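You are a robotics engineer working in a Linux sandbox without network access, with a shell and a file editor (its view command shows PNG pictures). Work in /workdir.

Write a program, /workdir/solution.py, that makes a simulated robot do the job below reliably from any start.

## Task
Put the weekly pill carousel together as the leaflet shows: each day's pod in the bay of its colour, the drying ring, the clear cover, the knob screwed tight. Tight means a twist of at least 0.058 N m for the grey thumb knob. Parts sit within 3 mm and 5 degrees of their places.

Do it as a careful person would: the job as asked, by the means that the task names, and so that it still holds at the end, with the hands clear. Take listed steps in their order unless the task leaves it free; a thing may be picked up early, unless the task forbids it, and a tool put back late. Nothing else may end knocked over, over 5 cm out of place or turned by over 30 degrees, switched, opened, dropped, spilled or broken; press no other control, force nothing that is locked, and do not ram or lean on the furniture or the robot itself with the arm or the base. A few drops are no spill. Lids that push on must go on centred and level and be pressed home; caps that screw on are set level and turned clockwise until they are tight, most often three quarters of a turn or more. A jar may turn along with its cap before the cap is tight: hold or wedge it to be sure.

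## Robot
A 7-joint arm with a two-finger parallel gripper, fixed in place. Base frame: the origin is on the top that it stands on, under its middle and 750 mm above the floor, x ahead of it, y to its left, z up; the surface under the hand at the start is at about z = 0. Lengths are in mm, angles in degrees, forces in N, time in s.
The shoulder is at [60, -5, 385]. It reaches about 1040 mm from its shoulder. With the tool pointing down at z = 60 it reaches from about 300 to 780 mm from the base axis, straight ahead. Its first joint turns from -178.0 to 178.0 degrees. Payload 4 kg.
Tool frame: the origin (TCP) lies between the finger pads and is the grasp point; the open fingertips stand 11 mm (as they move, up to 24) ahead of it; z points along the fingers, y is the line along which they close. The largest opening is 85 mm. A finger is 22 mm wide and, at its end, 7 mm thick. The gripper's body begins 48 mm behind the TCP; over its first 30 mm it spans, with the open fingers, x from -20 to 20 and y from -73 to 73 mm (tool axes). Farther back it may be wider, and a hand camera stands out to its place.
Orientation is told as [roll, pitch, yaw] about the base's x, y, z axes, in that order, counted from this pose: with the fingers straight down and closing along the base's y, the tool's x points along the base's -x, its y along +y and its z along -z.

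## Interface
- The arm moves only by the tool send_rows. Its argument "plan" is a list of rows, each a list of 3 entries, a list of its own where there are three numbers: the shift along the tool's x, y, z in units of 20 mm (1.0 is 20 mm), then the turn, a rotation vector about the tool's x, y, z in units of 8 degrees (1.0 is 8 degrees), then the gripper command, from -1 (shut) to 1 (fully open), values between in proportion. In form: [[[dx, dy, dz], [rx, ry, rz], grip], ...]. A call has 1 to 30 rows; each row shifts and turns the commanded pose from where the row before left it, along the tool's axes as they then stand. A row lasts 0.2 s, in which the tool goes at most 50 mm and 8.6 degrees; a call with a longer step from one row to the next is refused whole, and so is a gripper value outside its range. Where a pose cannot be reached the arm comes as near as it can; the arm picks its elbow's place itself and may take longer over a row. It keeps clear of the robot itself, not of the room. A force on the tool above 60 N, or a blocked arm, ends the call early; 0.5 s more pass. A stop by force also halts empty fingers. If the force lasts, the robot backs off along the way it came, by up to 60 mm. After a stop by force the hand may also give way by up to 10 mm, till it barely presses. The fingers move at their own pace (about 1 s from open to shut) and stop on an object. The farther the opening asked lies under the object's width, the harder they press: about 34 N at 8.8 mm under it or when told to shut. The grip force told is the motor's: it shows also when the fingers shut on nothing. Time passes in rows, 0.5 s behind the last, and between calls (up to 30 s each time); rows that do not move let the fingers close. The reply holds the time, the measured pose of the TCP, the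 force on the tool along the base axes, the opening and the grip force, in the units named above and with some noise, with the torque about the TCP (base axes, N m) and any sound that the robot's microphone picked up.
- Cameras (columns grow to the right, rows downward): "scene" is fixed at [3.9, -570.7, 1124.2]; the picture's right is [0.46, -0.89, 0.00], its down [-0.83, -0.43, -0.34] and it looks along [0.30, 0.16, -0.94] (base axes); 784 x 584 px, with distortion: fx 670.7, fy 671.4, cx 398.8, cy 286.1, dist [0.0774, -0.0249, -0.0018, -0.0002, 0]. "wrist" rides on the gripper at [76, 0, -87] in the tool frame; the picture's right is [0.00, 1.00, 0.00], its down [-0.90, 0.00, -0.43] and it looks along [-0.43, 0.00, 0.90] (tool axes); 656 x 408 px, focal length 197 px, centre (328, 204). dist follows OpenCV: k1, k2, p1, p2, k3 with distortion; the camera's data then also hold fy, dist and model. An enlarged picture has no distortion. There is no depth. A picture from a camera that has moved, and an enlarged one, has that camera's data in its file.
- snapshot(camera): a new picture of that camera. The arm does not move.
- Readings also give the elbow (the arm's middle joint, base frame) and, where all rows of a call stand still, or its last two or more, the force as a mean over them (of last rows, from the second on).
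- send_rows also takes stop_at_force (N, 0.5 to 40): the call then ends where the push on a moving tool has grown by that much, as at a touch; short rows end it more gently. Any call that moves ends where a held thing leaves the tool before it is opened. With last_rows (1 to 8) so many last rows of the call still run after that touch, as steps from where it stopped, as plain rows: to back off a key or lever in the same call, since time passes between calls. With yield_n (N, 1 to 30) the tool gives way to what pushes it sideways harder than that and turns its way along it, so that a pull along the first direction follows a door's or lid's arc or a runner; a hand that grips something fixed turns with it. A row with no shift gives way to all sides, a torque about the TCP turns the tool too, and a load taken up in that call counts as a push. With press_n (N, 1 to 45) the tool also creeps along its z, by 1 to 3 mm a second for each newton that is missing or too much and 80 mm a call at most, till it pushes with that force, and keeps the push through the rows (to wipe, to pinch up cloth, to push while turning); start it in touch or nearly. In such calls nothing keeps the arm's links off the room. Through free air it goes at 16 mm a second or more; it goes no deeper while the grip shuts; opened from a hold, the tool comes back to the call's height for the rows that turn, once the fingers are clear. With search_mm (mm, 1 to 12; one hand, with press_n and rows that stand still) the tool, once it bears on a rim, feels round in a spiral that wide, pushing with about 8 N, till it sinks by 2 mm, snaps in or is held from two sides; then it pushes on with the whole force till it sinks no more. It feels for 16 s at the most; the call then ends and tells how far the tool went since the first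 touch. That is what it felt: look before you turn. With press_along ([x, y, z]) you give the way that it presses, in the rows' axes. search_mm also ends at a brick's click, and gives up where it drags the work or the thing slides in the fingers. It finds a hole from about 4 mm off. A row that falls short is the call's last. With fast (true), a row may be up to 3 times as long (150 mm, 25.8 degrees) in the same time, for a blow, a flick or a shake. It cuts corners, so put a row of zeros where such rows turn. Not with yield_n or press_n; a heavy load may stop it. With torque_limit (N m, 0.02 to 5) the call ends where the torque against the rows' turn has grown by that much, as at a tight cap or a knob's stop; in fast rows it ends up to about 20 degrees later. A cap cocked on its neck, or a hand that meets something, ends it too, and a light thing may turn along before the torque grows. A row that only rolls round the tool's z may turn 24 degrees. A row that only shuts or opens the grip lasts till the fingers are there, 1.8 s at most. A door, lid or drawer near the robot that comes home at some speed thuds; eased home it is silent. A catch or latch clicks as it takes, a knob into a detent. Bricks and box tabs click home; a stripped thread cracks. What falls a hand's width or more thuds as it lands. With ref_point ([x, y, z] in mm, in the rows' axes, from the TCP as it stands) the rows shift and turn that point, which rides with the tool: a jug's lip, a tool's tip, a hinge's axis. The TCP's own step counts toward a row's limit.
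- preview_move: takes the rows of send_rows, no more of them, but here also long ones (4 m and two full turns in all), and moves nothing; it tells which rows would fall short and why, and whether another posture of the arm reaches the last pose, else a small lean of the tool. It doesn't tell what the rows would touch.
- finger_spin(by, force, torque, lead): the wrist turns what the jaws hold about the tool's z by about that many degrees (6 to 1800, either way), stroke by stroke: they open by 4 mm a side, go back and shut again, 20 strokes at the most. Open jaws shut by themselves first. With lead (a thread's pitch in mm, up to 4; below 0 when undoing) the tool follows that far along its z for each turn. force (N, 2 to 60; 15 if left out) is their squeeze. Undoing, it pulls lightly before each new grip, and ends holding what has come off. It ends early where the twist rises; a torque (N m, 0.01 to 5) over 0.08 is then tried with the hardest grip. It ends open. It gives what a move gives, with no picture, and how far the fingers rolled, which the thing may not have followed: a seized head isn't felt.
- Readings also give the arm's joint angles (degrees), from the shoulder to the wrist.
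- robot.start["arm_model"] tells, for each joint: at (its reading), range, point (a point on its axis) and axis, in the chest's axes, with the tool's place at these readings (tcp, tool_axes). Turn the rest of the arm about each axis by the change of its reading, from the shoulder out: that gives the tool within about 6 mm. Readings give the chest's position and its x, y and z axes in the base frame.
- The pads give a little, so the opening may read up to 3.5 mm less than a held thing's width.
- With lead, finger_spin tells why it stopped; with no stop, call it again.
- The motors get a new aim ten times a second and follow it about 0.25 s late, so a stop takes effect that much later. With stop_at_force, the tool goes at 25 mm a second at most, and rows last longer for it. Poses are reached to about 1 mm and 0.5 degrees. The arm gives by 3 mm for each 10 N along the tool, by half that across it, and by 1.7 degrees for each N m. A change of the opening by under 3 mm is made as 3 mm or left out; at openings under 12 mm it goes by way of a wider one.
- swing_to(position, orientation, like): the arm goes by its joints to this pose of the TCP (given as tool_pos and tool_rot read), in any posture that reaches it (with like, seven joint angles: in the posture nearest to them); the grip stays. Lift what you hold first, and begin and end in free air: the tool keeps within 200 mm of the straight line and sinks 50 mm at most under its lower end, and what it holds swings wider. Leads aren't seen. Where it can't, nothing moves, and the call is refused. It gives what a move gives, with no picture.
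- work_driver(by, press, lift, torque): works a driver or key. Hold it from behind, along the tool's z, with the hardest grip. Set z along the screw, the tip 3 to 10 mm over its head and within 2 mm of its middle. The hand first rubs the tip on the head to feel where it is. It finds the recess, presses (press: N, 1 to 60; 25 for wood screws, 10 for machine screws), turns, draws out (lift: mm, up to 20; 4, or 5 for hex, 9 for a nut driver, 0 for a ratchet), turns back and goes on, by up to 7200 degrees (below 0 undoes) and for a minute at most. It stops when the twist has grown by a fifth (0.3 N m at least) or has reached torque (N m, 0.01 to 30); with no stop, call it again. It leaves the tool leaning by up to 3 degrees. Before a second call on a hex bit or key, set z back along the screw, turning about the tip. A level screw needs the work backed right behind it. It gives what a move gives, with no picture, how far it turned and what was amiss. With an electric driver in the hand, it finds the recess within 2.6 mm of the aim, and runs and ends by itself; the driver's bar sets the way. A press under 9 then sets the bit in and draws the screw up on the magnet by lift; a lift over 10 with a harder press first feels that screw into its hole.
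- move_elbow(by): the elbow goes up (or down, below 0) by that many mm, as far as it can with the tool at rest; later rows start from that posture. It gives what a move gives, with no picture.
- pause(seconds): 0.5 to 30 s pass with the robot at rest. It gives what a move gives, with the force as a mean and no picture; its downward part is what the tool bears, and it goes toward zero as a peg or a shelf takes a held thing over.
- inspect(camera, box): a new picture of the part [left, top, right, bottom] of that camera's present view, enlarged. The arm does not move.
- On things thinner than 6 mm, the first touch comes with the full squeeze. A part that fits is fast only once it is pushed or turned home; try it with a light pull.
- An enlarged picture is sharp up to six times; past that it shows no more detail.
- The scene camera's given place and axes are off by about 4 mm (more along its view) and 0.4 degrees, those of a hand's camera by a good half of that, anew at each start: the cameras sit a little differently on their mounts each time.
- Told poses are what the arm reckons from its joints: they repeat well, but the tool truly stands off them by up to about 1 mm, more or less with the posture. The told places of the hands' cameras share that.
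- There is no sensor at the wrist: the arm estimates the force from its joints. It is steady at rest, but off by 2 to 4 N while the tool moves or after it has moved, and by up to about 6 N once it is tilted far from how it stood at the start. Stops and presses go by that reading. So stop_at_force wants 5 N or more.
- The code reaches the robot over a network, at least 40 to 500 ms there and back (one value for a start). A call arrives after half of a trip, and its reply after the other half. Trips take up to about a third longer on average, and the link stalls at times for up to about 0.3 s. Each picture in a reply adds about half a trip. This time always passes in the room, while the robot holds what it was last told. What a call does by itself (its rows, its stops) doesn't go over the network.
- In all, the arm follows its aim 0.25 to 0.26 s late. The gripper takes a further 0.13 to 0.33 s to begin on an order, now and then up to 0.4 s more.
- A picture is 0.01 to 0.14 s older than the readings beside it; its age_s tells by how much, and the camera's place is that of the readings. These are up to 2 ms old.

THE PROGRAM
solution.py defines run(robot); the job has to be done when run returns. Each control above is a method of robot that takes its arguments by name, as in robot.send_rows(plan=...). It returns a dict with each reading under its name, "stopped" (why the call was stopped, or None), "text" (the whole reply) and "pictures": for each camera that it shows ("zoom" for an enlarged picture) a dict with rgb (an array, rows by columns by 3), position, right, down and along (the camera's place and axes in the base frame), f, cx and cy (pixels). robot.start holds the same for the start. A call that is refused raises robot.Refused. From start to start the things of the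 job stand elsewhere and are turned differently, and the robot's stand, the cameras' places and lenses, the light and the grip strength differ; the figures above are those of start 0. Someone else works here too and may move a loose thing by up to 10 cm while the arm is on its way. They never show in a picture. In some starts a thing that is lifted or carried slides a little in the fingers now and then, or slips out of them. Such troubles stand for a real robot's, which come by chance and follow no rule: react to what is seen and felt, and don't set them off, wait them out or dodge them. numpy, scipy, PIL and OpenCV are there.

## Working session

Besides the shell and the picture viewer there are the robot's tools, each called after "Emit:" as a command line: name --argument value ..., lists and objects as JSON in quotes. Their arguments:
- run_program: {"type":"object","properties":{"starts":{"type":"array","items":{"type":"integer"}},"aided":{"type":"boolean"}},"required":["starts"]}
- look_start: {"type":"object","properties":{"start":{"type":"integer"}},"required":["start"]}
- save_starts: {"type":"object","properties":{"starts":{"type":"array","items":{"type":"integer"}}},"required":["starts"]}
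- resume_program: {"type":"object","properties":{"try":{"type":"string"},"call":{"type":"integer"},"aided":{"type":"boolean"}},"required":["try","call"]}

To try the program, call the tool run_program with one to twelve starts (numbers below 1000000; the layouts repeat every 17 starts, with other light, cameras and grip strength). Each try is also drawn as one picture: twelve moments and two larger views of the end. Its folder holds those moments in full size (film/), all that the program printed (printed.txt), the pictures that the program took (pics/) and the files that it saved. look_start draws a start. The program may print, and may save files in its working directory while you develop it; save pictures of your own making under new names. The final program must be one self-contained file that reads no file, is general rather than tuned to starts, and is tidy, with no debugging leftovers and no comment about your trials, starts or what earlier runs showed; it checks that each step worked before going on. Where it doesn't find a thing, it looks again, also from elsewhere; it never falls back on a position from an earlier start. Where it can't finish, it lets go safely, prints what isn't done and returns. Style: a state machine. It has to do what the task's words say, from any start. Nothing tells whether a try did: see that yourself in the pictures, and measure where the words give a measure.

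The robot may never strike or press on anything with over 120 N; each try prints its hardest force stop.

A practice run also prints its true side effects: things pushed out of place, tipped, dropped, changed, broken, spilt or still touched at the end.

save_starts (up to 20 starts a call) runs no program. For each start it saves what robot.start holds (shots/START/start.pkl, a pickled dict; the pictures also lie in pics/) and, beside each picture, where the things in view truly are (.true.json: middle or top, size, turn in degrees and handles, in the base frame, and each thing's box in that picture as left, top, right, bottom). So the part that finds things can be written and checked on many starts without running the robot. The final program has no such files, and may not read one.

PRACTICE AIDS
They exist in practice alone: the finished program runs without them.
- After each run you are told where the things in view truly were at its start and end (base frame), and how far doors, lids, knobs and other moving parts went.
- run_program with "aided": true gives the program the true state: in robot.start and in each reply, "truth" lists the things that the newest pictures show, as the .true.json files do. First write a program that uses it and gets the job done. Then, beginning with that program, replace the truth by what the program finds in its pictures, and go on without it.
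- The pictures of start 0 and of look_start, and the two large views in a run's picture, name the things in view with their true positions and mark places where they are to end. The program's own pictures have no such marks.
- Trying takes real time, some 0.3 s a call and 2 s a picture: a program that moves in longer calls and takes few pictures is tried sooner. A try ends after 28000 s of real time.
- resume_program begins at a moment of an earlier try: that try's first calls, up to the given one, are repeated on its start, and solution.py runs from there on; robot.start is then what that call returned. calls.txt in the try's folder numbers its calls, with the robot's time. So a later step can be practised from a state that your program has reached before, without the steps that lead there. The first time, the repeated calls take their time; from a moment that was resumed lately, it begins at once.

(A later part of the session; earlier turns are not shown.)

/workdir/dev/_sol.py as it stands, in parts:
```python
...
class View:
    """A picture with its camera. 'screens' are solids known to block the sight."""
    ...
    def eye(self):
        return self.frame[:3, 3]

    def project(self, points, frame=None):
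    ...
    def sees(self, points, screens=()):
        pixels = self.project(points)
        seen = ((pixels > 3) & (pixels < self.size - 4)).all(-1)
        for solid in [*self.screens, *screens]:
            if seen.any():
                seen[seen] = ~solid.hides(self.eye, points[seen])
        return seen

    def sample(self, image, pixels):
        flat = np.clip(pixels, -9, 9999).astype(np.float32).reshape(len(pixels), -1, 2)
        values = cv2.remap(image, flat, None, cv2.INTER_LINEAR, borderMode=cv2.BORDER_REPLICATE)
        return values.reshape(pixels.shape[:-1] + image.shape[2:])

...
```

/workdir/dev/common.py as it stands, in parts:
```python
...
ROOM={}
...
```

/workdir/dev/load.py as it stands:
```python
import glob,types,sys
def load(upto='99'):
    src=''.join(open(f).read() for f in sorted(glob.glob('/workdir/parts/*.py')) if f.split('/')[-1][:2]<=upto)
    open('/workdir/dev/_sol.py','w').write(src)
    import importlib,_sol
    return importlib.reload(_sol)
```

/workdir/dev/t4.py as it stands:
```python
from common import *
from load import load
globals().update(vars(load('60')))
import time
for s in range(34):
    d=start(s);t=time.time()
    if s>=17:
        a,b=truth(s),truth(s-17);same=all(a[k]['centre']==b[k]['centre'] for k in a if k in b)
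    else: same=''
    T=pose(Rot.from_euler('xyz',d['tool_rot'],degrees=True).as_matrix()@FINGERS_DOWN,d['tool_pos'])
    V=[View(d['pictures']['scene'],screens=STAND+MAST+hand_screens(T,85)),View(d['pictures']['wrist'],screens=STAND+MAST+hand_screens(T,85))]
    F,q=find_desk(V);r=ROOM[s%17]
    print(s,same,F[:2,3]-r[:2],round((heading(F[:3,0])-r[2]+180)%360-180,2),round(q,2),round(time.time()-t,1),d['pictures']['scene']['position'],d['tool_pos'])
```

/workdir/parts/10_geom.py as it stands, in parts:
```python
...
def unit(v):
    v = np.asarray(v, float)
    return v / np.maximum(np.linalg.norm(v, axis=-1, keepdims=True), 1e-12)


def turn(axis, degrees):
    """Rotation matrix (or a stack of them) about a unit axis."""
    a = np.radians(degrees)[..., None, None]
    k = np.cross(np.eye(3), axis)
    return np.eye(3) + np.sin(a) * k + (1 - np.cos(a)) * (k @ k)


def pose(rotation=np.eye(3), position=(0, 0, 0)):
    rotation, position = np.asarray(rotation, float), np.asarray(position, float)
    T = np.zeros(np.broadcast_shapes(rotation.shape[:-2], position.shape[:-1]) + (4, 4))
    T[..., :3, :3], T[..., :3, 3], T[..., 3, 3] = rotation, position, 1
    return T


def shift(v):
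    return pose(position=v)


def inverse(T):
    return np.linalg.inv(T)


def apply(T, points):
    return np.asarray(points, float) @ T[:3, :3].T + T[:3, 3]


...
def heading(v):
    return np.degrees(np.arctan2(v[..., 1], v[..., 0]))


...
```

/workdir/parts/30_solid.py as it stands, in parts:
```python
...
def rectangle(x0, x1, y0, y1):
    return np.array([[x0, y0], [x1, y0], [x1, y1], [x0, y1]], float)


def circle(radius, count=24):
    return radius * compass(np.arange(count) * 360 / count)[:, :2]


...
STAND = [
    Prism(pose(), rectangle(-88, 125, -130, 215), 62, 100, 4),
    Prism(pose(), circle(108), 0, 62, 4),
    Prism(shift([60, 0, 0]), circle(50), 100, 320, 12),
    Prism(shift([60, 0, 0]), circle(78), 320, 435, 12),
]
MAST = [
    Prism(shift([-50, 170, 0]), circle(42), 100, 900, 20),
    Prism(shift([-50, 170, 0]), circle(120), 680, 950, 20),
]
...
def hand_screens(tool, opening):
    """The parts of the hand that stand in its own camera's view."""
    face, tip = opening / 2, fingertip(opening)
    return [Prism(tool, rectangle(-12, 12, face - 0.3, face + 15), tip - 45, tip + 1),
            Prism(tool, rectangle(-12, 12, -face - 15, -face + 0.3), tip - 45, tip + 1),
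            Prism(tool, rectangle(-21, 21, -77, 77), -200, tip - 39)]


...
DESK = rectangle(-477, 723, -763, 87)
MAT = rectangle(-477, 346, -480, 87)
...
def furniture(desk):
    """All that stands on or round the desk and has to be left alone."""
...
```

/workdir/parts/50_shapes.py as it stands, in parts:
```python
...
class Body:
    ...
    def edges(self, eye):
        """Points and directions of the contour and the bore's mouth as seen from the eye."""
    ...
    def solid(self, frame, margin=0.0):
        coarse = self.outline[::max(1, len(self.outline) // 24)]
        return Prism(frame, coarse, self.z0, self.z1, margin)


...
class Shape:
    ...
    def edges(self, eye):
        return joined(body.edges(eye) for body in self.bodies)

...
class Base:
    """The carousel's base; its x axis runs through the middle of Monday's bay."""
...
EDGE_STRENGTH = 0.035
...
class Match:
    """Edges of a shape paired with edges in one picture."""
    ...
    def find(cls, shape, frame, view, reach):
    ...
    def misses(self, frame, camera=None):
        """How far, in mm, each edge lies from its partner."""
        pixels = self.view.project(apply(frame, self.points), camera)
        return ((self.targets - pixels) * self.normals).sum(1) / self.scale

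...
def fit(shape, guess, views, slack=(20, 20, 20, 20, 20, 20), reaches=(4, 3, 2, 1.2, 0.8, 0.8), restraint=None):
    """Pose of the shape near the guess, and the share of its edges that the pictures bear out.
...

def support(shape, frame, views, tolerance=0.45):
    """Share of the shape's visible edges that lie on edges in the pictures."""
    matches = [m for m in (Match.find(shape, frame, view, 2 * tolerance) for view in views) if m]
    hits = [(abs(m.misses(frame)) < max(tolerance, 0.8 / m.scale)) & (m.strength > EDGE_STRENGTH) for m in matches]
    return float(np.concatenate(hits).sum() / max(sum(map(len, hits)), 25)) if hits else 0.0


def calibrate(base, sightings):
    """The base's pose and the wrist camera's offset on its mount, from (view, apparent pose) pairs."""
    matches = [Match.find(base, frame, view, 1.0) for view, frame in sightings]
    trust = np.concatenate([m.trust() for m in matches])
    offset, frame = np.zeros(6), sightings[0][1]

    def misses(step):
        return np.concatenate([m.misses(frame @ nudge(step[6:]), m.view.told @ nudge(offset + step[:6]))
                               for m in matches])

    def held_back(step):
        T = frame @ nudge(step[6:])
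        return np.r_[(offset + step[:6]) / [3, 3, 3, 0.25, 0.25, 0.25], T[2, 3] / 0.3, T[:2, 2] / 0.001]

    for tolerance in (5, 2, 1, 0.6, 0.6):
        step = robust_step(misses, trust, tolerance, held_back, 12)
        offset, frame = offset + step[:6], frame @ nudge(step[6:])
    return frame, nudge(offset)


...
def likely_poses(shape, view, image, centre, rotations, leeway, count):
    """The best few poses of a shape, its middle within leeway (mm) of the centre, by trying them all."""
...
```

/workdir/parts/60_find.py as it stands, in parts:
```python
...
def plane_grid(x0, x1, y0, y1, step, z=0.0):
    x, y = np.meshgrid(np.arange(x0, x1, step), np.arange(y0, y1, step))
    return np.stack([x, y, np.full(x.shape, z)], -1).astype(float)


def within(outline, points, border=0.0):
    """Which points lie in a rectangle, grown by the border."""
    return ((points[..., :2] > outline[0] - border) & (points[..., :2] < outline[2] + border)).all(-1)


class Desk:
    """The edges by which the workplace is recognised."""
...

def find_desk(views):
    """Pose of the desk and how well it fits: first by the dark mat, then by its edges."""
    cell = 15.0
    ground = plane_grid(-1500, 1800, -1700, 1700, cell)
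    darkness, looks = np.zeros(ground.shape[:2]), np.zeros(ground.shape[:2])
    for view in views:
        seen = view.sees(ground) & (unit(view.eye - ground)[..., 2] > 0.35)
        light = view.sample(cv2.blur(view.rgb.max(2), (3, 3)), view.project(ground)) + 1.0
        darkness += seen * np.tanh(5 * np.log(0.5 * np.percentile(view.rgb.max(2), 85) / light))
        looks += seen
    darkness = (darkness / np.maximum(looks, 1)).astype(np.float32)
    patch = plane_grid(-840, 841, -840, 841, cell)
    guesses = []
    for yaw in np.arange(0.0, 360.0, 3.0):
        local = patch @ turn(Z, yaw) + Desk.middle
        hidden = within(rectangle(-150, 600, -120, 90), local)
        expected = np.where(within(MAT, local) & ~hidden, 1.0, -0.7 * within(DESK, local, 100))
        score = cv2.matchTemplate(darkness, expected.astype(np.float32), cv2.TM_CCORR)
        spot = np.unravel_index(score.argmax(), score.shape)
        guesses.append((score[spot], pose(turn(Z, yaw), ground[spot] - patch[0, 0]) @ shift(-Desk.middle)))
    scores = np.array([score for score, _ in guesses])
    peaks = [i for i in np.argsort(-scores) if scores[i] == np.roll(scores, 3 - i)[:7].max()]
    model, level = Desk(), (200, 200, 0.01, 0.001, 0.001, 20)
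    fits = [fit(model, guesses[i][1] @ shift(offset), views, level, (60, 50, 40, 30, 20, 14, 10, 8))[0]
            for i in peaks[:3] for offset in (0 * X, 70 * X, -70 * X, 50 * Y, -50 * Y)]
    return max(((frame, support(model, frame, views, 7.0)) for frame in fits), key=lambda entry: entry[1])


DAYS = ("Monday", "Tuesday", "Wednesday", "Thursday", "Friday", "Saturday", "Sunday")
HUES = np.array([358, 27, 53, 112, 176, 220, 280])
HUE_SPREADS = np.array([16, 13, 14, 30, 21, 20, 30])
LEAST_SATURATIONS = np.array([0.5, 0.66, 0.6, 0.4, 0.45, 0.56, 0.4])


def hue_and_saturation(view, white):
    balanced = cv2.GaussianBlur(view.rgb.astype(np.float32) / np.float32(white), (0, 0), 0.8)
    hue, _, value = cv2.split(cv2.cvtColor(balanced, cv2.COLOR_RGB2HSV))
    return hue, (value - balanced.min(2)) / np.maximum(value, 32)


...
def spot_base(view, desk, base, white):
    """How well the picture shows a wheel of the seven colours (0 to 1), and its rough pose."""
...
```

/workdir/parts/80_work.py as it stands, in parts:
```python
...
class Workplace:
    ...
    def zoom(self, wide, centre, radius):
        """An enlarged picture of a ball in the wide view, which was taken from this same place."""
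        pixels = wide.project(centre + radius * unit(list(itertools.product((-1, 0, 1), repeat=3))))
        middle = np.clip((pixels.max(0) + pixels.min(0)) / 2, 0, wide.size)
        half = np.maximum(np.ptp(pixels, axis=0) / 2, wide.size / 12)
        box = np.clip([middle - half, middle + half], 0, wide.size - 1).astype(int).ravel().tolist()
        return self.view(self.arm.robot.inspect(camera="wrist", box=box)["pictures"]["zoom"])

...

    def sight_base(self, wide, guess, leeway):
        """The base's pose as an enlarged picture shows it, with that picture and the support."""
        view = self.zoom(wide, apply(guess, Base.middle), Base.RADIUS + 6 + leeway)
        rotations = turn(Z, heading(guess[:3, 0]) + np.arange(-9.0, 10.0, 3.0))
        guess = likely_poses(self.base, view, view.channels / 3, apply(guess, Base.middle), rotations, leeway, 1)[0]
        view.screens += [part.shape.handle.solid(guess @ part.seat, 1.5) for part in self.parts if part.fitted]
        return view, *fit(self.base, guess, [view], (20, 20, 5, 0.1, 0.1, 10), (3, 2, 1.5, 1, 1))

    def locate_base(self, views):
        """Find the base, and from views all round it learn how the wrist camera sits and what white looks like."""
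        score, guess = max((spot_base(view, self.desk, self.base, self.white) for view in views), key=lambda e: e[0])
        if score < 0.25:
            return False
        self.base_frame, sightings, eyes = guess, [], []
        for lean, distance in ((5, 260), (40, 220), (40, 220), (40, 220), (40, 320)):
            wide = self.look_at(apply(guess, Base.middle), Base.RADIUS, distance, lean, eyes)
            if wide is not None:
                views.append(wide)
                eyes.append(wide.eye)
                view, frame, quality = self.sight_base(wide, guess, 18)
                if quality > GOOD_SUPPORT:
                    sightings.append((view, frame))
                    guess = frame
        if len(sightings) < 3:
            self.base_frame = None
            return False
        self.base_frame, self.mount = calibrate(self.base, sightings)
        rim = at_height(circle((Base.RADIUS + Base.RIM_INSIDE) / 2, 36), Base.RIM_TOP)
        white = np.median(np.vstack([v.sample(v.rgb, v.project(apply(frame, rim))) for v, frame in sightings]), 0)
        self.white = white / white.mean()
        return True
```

```bash
cd /workdir/dev; cat >> common.py <<'EOF'
import glob
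def pics(run):
    out=[]
    for f in sorted(glob.glob(f'/workdir/runs/{run}/pics/*.png'),key=lambda f:int(f.split('/')[-1].split('_')[0])):
        p={k:(np.array(v) if isinstance(v,list) else v) for k,v in json.load(open(f[:-3]+'json')).items()}
        p['rgb']=cv2.imread(f)[:,:,::-1].copy();p['name']=f.split('/')[-1][:-4]
        if 'dist' not in p:
            Rc=np.c_[p['right'],p['down'],p['along']];Rt=np.c_[[0,1,0],[-.9021,0,-.4314],[-.4314,0,.9021]]
            R=Rot.from_matrix(Rc@Rt.T).as_matrix();T=np.eye(4);T[:3,:3]=R;T[:3,3]=p['position']-R@[75,0,-87.5];p['tool']=T
        out.append(p)
    return out
def show(im,g=.75): return (255*(im[:,:,::-1]/255.)**g).astype(np.uint8).copy()
def dots(im,U,col=(255,0,255),r=1):
    for u in U:
        if np.isfinite(u).all() and abs(u).max()<5000: cv2.circle(im,tuple(int(x) for x in u*16),int(16*r),col,-1,cv2.LINE_AA,4)
    return im
def sheet(ims,n,name='a',sc=1):
    h=max(i.shape[0] for i in ims);w=max(i.shape[1] for i in ims)
    ims=[np.pad(i,((0,h-i.shape[0]),(0,w-i.shape[1]),(0,0))) for i in ims]
    ims+= [ims[0]*0]*(-len(ims)%n)
    im=np.vstack([np.hstack(ims[i:i+n]) for i in range(0,len(ims),n)])
    cv2.imwrite(f'/workdir/v/{name}.png',cv2.resize(im,None,fx=sc,fy=sc,interpolation=cv2.INTER_AREA))
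EOF
cat > t5.py <<'EOF'
from common import *
from load import load
globals().update(vars(load()))
ims=[]
P=pics('006_start5');print([p['name'] for p in P])
V=[View(p,screens=STAND+MAST+(hand_screens(p['tool'],85) if 'tool' in p else [])) for p in P[2:6]]
D=Desk();Tt=pose(position=[330,663,0]);F,q=find_desk(V);print(q,support(D,Tt,V,7))
for v in V[:3]:
    im=show(v.rgb)
    for T,c in ((Tt,(0,255,0)),(F,(0,0,255))):
        W=apply(T,D.edges(apply(inverse(T),v.eye))[0]);dots(im,v.project(W[v.sees(W)]),c)
    ims.append(im)
P=pics('006_start0');print([p['name'] for p in P])
B=Base();T=pose(turn(Z,180.),[394,-383,0]);desk=pose(turn(Z,-90.),[663,-230,0])
for p in P:
    if 'wrist' in p['name']:
        s,g=spot_base(View(p,screens=hand_screens(p['tool'],85)+furniture(desk)),desk,B,np.ones(3));print(p['name'],s,g[:3,3],heading(g[:3,0]))
    if 'zoom' in p['name']:
        v=View(p,screens=hand_screens(p['tool'],85));f,q=fit(B,T,[v],(20,20,5,.1,.1,10));print(q,f[:3,3])
        ims.append(dots(show(v.rgb),v.project(apply(f,B.edges(apply(inverse(f),v.eye))[0]))))
sheet(ims[:6],3,sc=.8)
EOF
python3 t5.py
```

```text
['000_scene', '000_wrist', '001_wrist', '004_wrist', '007_wrist', '008_scene', '009_scene']
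0.668141592920354 0.775623268698061
['000_scene', '000_wrist', '001_wrist', '004_wrist', '007_wrist', '008_scene', '009_scene', '011_wrist', '012_zoom', '015_wrist', '016_zoom', '018_wrist', '019_zoom', '022_wrist', '023_zoom', '025_wrist', '026_zoom']
000_wrist 0.5575042 [ 396. -381.    0.] -177.99999999999997
001_wrist 0.5486668 [ 396. -381.    0.] -177.99999999999997
004_wrist 0.5483197 [ 392. -381.    0.] 178.00000000000003
007_wrist 0.3688858 [ 396. -385.    0.] -177.99999999999997
011_wrist 0.62164253 [ 392. -385.    0.] -177.99999999999997
0.8591885441527446 [ 393.73 -384.47   -4.53]
015_wrist 0.4693599 [ 392. -385.    0.] 178.00000000000003
0.8372781065088757 [ 391.64 -385.52   -4.39]
018_wrist 0.17115209 [ 392. -373.    0.] 170.0
0.7417417417417418 [ 391.41 -381.57   -4.55]
022_wrist 0.48453408 [ 396. -385.    0.] -177.99999999999997
0.7970588235294118 [ 395.01 -380.53   -4.63]
025_wrist 0.43132704 [ 396. -385.    0.] 178.00000000000003
0.7619047619047619 [ 396.66 -383.48   -4.58]
```

View /workdir/v/a.png

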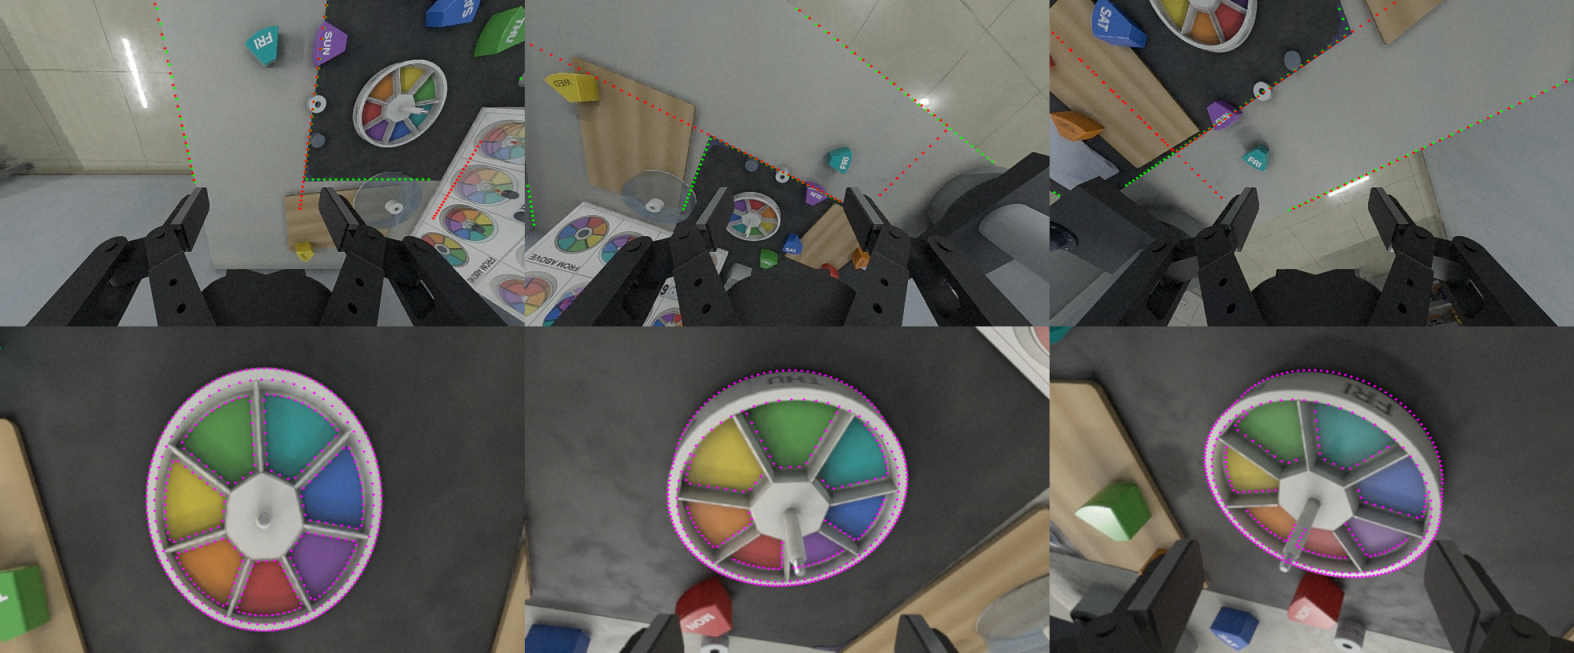

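```bash
cd /workdir; python3 - <<'EOF'
s=open('parts/60_find.py').read()
a=s.index('def find_desk(');b=s.index('DAYS = ')
s=s[:a]+'''def find_desk(views):
    """Pose of the desk and how well it fits: first by the dark mat, then by its edges."""
    cell = 15.0
    ground = plane_grid(-1500, 1800, -1700, 1700, cell)
    darkness, looks = np.zeros((2, *ground.shape[:2]))
    for view in views:
        seen = view.sees(ground) & (unit(view.eye - ground)[..., 2] > 0.35)
        colour = view.sample(cv2.blur(view.rgb, (3, 3)), view.project(ground)) + 1.0
        light = colour.max(2)
        seen &= light - colour.min(2) < 0.33 * np.maximum(light, 60)
        darkness += seen * np.tanh(5 * np.log(0.52 * np.percentile(view.rgb.max(2), 80) / light))
        looks += seen
    darkness = np.float32(darkness / np.maximum(looks, 2))
    patch = plane_grid(-840, 841, -840, 841, cell)
    guesses = []
    for yaw in np.arange(0.0, 360.0, 3.0):
        local = patch @ turn(Z, yaw) + Desk.middle
        expected = np.where(within(MAT, local), 1.0, -1.0 * within(DESK, local) - 0.5 * within(MAT, local, 120))
        expected[within(rectangle(-150, 600, -120, 210), local)] = 0
        score = cv2.matchTemplate(darkness, np.float32(expected), cv2.TM_CCORR)
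        spot = np.unravel_index(score.argmax(), score.shape)
        guesses.append((score[spot], pose(turn(Z, yaw), ground[spot] - patch[0, 0]) @ shift(-Desk.middle)))
    scores = np.array([score for score, _ in guesses])
    peaks = [i for i in np.argsort(-scores) if scores[i] == np.roll(scores, 3 - i)[:7].max()]
    model = Desk()

    def refined(guess):
        return fit(model, guess, views, (200, 200, 0.01, 0.001, 0.001, 20), (60, 45, 30, 20, 12, 8))[0]

    def evidence(frame):
        hits = confirmed(model, frame, views, 7.0)
        return hits.sum() - 1.5 * (~hits).sum()

    rough = [refined(guesses[i][1]) for i in peaks[:3]]
    best = max((refined(frame @ shift(step * X)) for frame in rough for step in range(-320, 321, 80)), key=evidence)
    return best, support(model, best, views, 7.0)


'''+s[b:]
open('parts/60_find.py','w').write(s)
s=open('parts/50_shapes.py').read()
a=s.index('def support(');b=s.index('def calibrate(')
s=s[:a]+'''def confirmed(shape, frame, views, tolerance):
    """For each visible edge point of the shape, whether the pictures have an edge there."""
    matches = [m for m in (Match.find(shape, frame, view, 2 * tolerance) for view in views) if m]
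    hits = [(abs(m.misses(frame)) < max(tolerance, 0.8 / m.scale)) & (m.strength > EDGE_STRENGTH) for m in matches]
    return np.concatenate([np.zeros(0, bool)] + hits)


def support(shape, frame, views, tolerance=0.45):
    hits = confirmed(shape, frame, views, tolerance)
    return hits.sum() / max(len(hits), 25)


'''+s[b:]
open('parts/50_shapes.py','w').write(s)
s=open('parts/80_work.py').read()
a=s.index('    def sight_base(');b=s.index('    def locate_base(')
s=s[:a]+'''    def sight_base(self, wide, guess, leeway, depths=(0,)):
        """An enlarged picture of the base, the pose that it shows and the support for that pose."""
        middle = apply(guess, Base.middle)
        view = self.zoom(wide, middle, Base.RADIUS + 6 + leeway)
        view.screens += [part.shape.handle.solid(guess @ part.seat, 1.5) for part in self.parts if part.fitted]
        rotations, found = turn(Z, heading(guess[:3, 0]) + np.arange(-9.0, 10.0, 3.0)), []
        for depth in depths:
            centre = middle + depth * unit(middle - view.eye)
            rough = likely_poses(self.base, view, view.channels / 3, centre, rotations, leeway, 1)[0]
            found.append(fit(self.base, rough, [view], (20, 20, 10, 0.1, 0.1, 10), (2, 2, 1.5, 1, 1)))
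        return view, *max(found, key=lambda entry: entry[1])

'''+s[b:]
s=s.replace("self.sight_base(wide, guess, 18)","self.sight_base(wide, guess, 18, (0, -7, 7))")
open('parts/80_work.py','w').write(s)
EOF
cd dev; cat > t6.py <<'EOF'
from common import *
from load import load
globals().update(vars(load()))
import time
for s in (0,5,9,11,12,13):
    P=[p for p in pics(f'006_start{s}')][2:6];t=time.time()
    V=[View(p,screens=STAND+MAST+hand_screens(p.get('tool',P[2]['tool']),85)) for p in P]
    F,q=find_desk(V);r=ROOM[s];print(s,F[:2,3]-r[:2],round(q,2),round(time.time()-t,1),end=' | ')
    F,q=find_desk(V[:3]);print(F[:2,3]-r[:2],round(q,2))
P=pics('006_start0');B=Base();T=pose(turn(Z,180.),[394,-383,0])
for p in P:
    if 'zoom' in p['name']:
        v=View(p,screens=hand_screens(p['tool'],85));m=apply(T,B.middle)
        for d in (0,-7,7):
            g=likely_poses(B,v,v.channels/3,m+d*unit(m-v.eye),turn(Z,180+np.arange(-9.,10,3)),18,1)[0]
            f,q=fit(B,g,[v],(20,20,10,.1,.1,10),(2,2,1.5,1,1));print(round(q,2),f[:3,3],end='')
        print()
EOF
python3 t6.py; python3 t4.py | awk '{print}' | cut -c1-42 | paste - - -
```

```text
0 [ 0.11 -0.94] 0.83 2.5 | [-2.23 -0.32] 0.95
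5 [-2.48 -1.14] 0.75 1.9 | [ 4.01 -0.95] 0.96
9 [-2.83 -2.86] 0.78 2.3 | [-1.22 -1.54] 0.91
11 [ 622.01 -492.27] 0.53 2.3 | [ 484.65 -686.85] 0.55
12 [0.29 0.71] 0.9 1.9 | [0.29 0.7 ] 0.96
13 [0.85 1.51] 0.89 2.4 | [-0.24  0.43] 0.87
0.92 [ 393.77 -384.48   -4.69]0.39 [ 396.33 -383.09    3.67]0.93 [ 393.77 -384.48   -4.69]
0.82 [ 391.85 -385.38   -4.24]0.44 [ 398.94 -383.23    1.81]0.83 [ 391.59 -385.56   -4.4 ]
0.51 [ 393.96 -383.98   -2.37]0.47 [ 397.73 -386.4     0.36]0.73 [ 391.37 -381.55   -4.58]
0.79 [ 395.01 -380.49   -4.64]0.44 [ 393.77 -389.93    6.75]0.79 [ 395.02 -380.44   -4.67]
0.77 [ 396.86 -383.51   -4.73]0.45 [ 388.75 -385.04    3.7 ]0.77 [ 396.9  -383.52   -4.77]
0  [1.73 0.09] -0.38 0.75 1.6 [   3.9 -570	1  [6.64 3.76] -1.16 0.75 1.4 [ 400.  -499	2  [-3.68  7.13] -0.22 0.82 1.3 [ 420.9 -5
3  [ 1.56 -2.53] 0.42 0.96 1.5 [ 375.8 -34	4  [97.44 -3.12] 0.11 0.72 1.3 [-365.2  -9	5  [651.02 -23.08] -2.54 0.63 1.3 [-211.9 
6  [ 0.21 -3.39] -0.37 0.86 1.5 [ -64.1 -7	7  [9.85 2.22] -0.18 0.7 1.5 [ 489.9 -660.	8  [14.54 -8.91] -0.25 0.93 1.4 [ 926.3 -1
9  [-9.07 -4.49] 0.22 0.8 1.4 [ 573.1  -40	10  [-3.42  0.41] -0.02 0.9 1.4 [ 623.8   	11  [  0.24 399.91] 11.66 0.71 1.3 [  51.9
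12  [  714.79 -1251.19] 178.67 0.68 1.1 [-	13  [1.4  1.93] 0.14 0.94 1.3 [-245.1  177	14  [4.28 0.58] 0.22 0.95 1.4 [ 810.5  -39
15  [1.91 0.08] -0.09 0.87 1.4 [ -54.3 -15	16  [ 6.18 -3.91] 0.38 0.8 1.6 [-106.2   1	17 True [-1.29 -0.88] 0.11 0.81 1.4 [-438.
18 True [5.1  0.31] 0.25 0.85 1.4 [ -26.  	19 False [ 7.48 -8.13] 0.12 0.9 1.4 [ 528.	20 True [-2.01 -3.05] -0.22 0.92 1.3 [ 465
21 True [10.84  1.6 ] 0.46 0.87 1.4 [ 745.	22 True [ 4.86 -5.42] -0.53 0.93 1.5 [ -69	23 True [-11.13  -3.06] 0.23 0.78 1.6 [-16
24 False [-4.   -1.32] -0.1 0.91 1.4 [ 348	25 True [2.11 3.24] -0.84 0.67 1.4 [-1182.	26 True [3.24 0.41] 0.12 0.92 1.5 [ 536.4 
27 True [466.08 -11.85] -0.64 0.72 1.5 [ 9	28 True [-3.05 -9.29] 0.17 0.86 1.3 [-71.8	29 True [-6.93 -4.35] 0.04 0.92 1.5 [ 491.
30 True [-392.22  137.76] -179.86 0.64 1.5	31 True [-2.99 -0.68] -0.95 0.85 1.5 [-255	32 True [100.68  -1.02] -0.09 0.8 1.4 [ 72
33 True [2.37 1.14] 0.06 0.93 1.4 [-200.7 		
```

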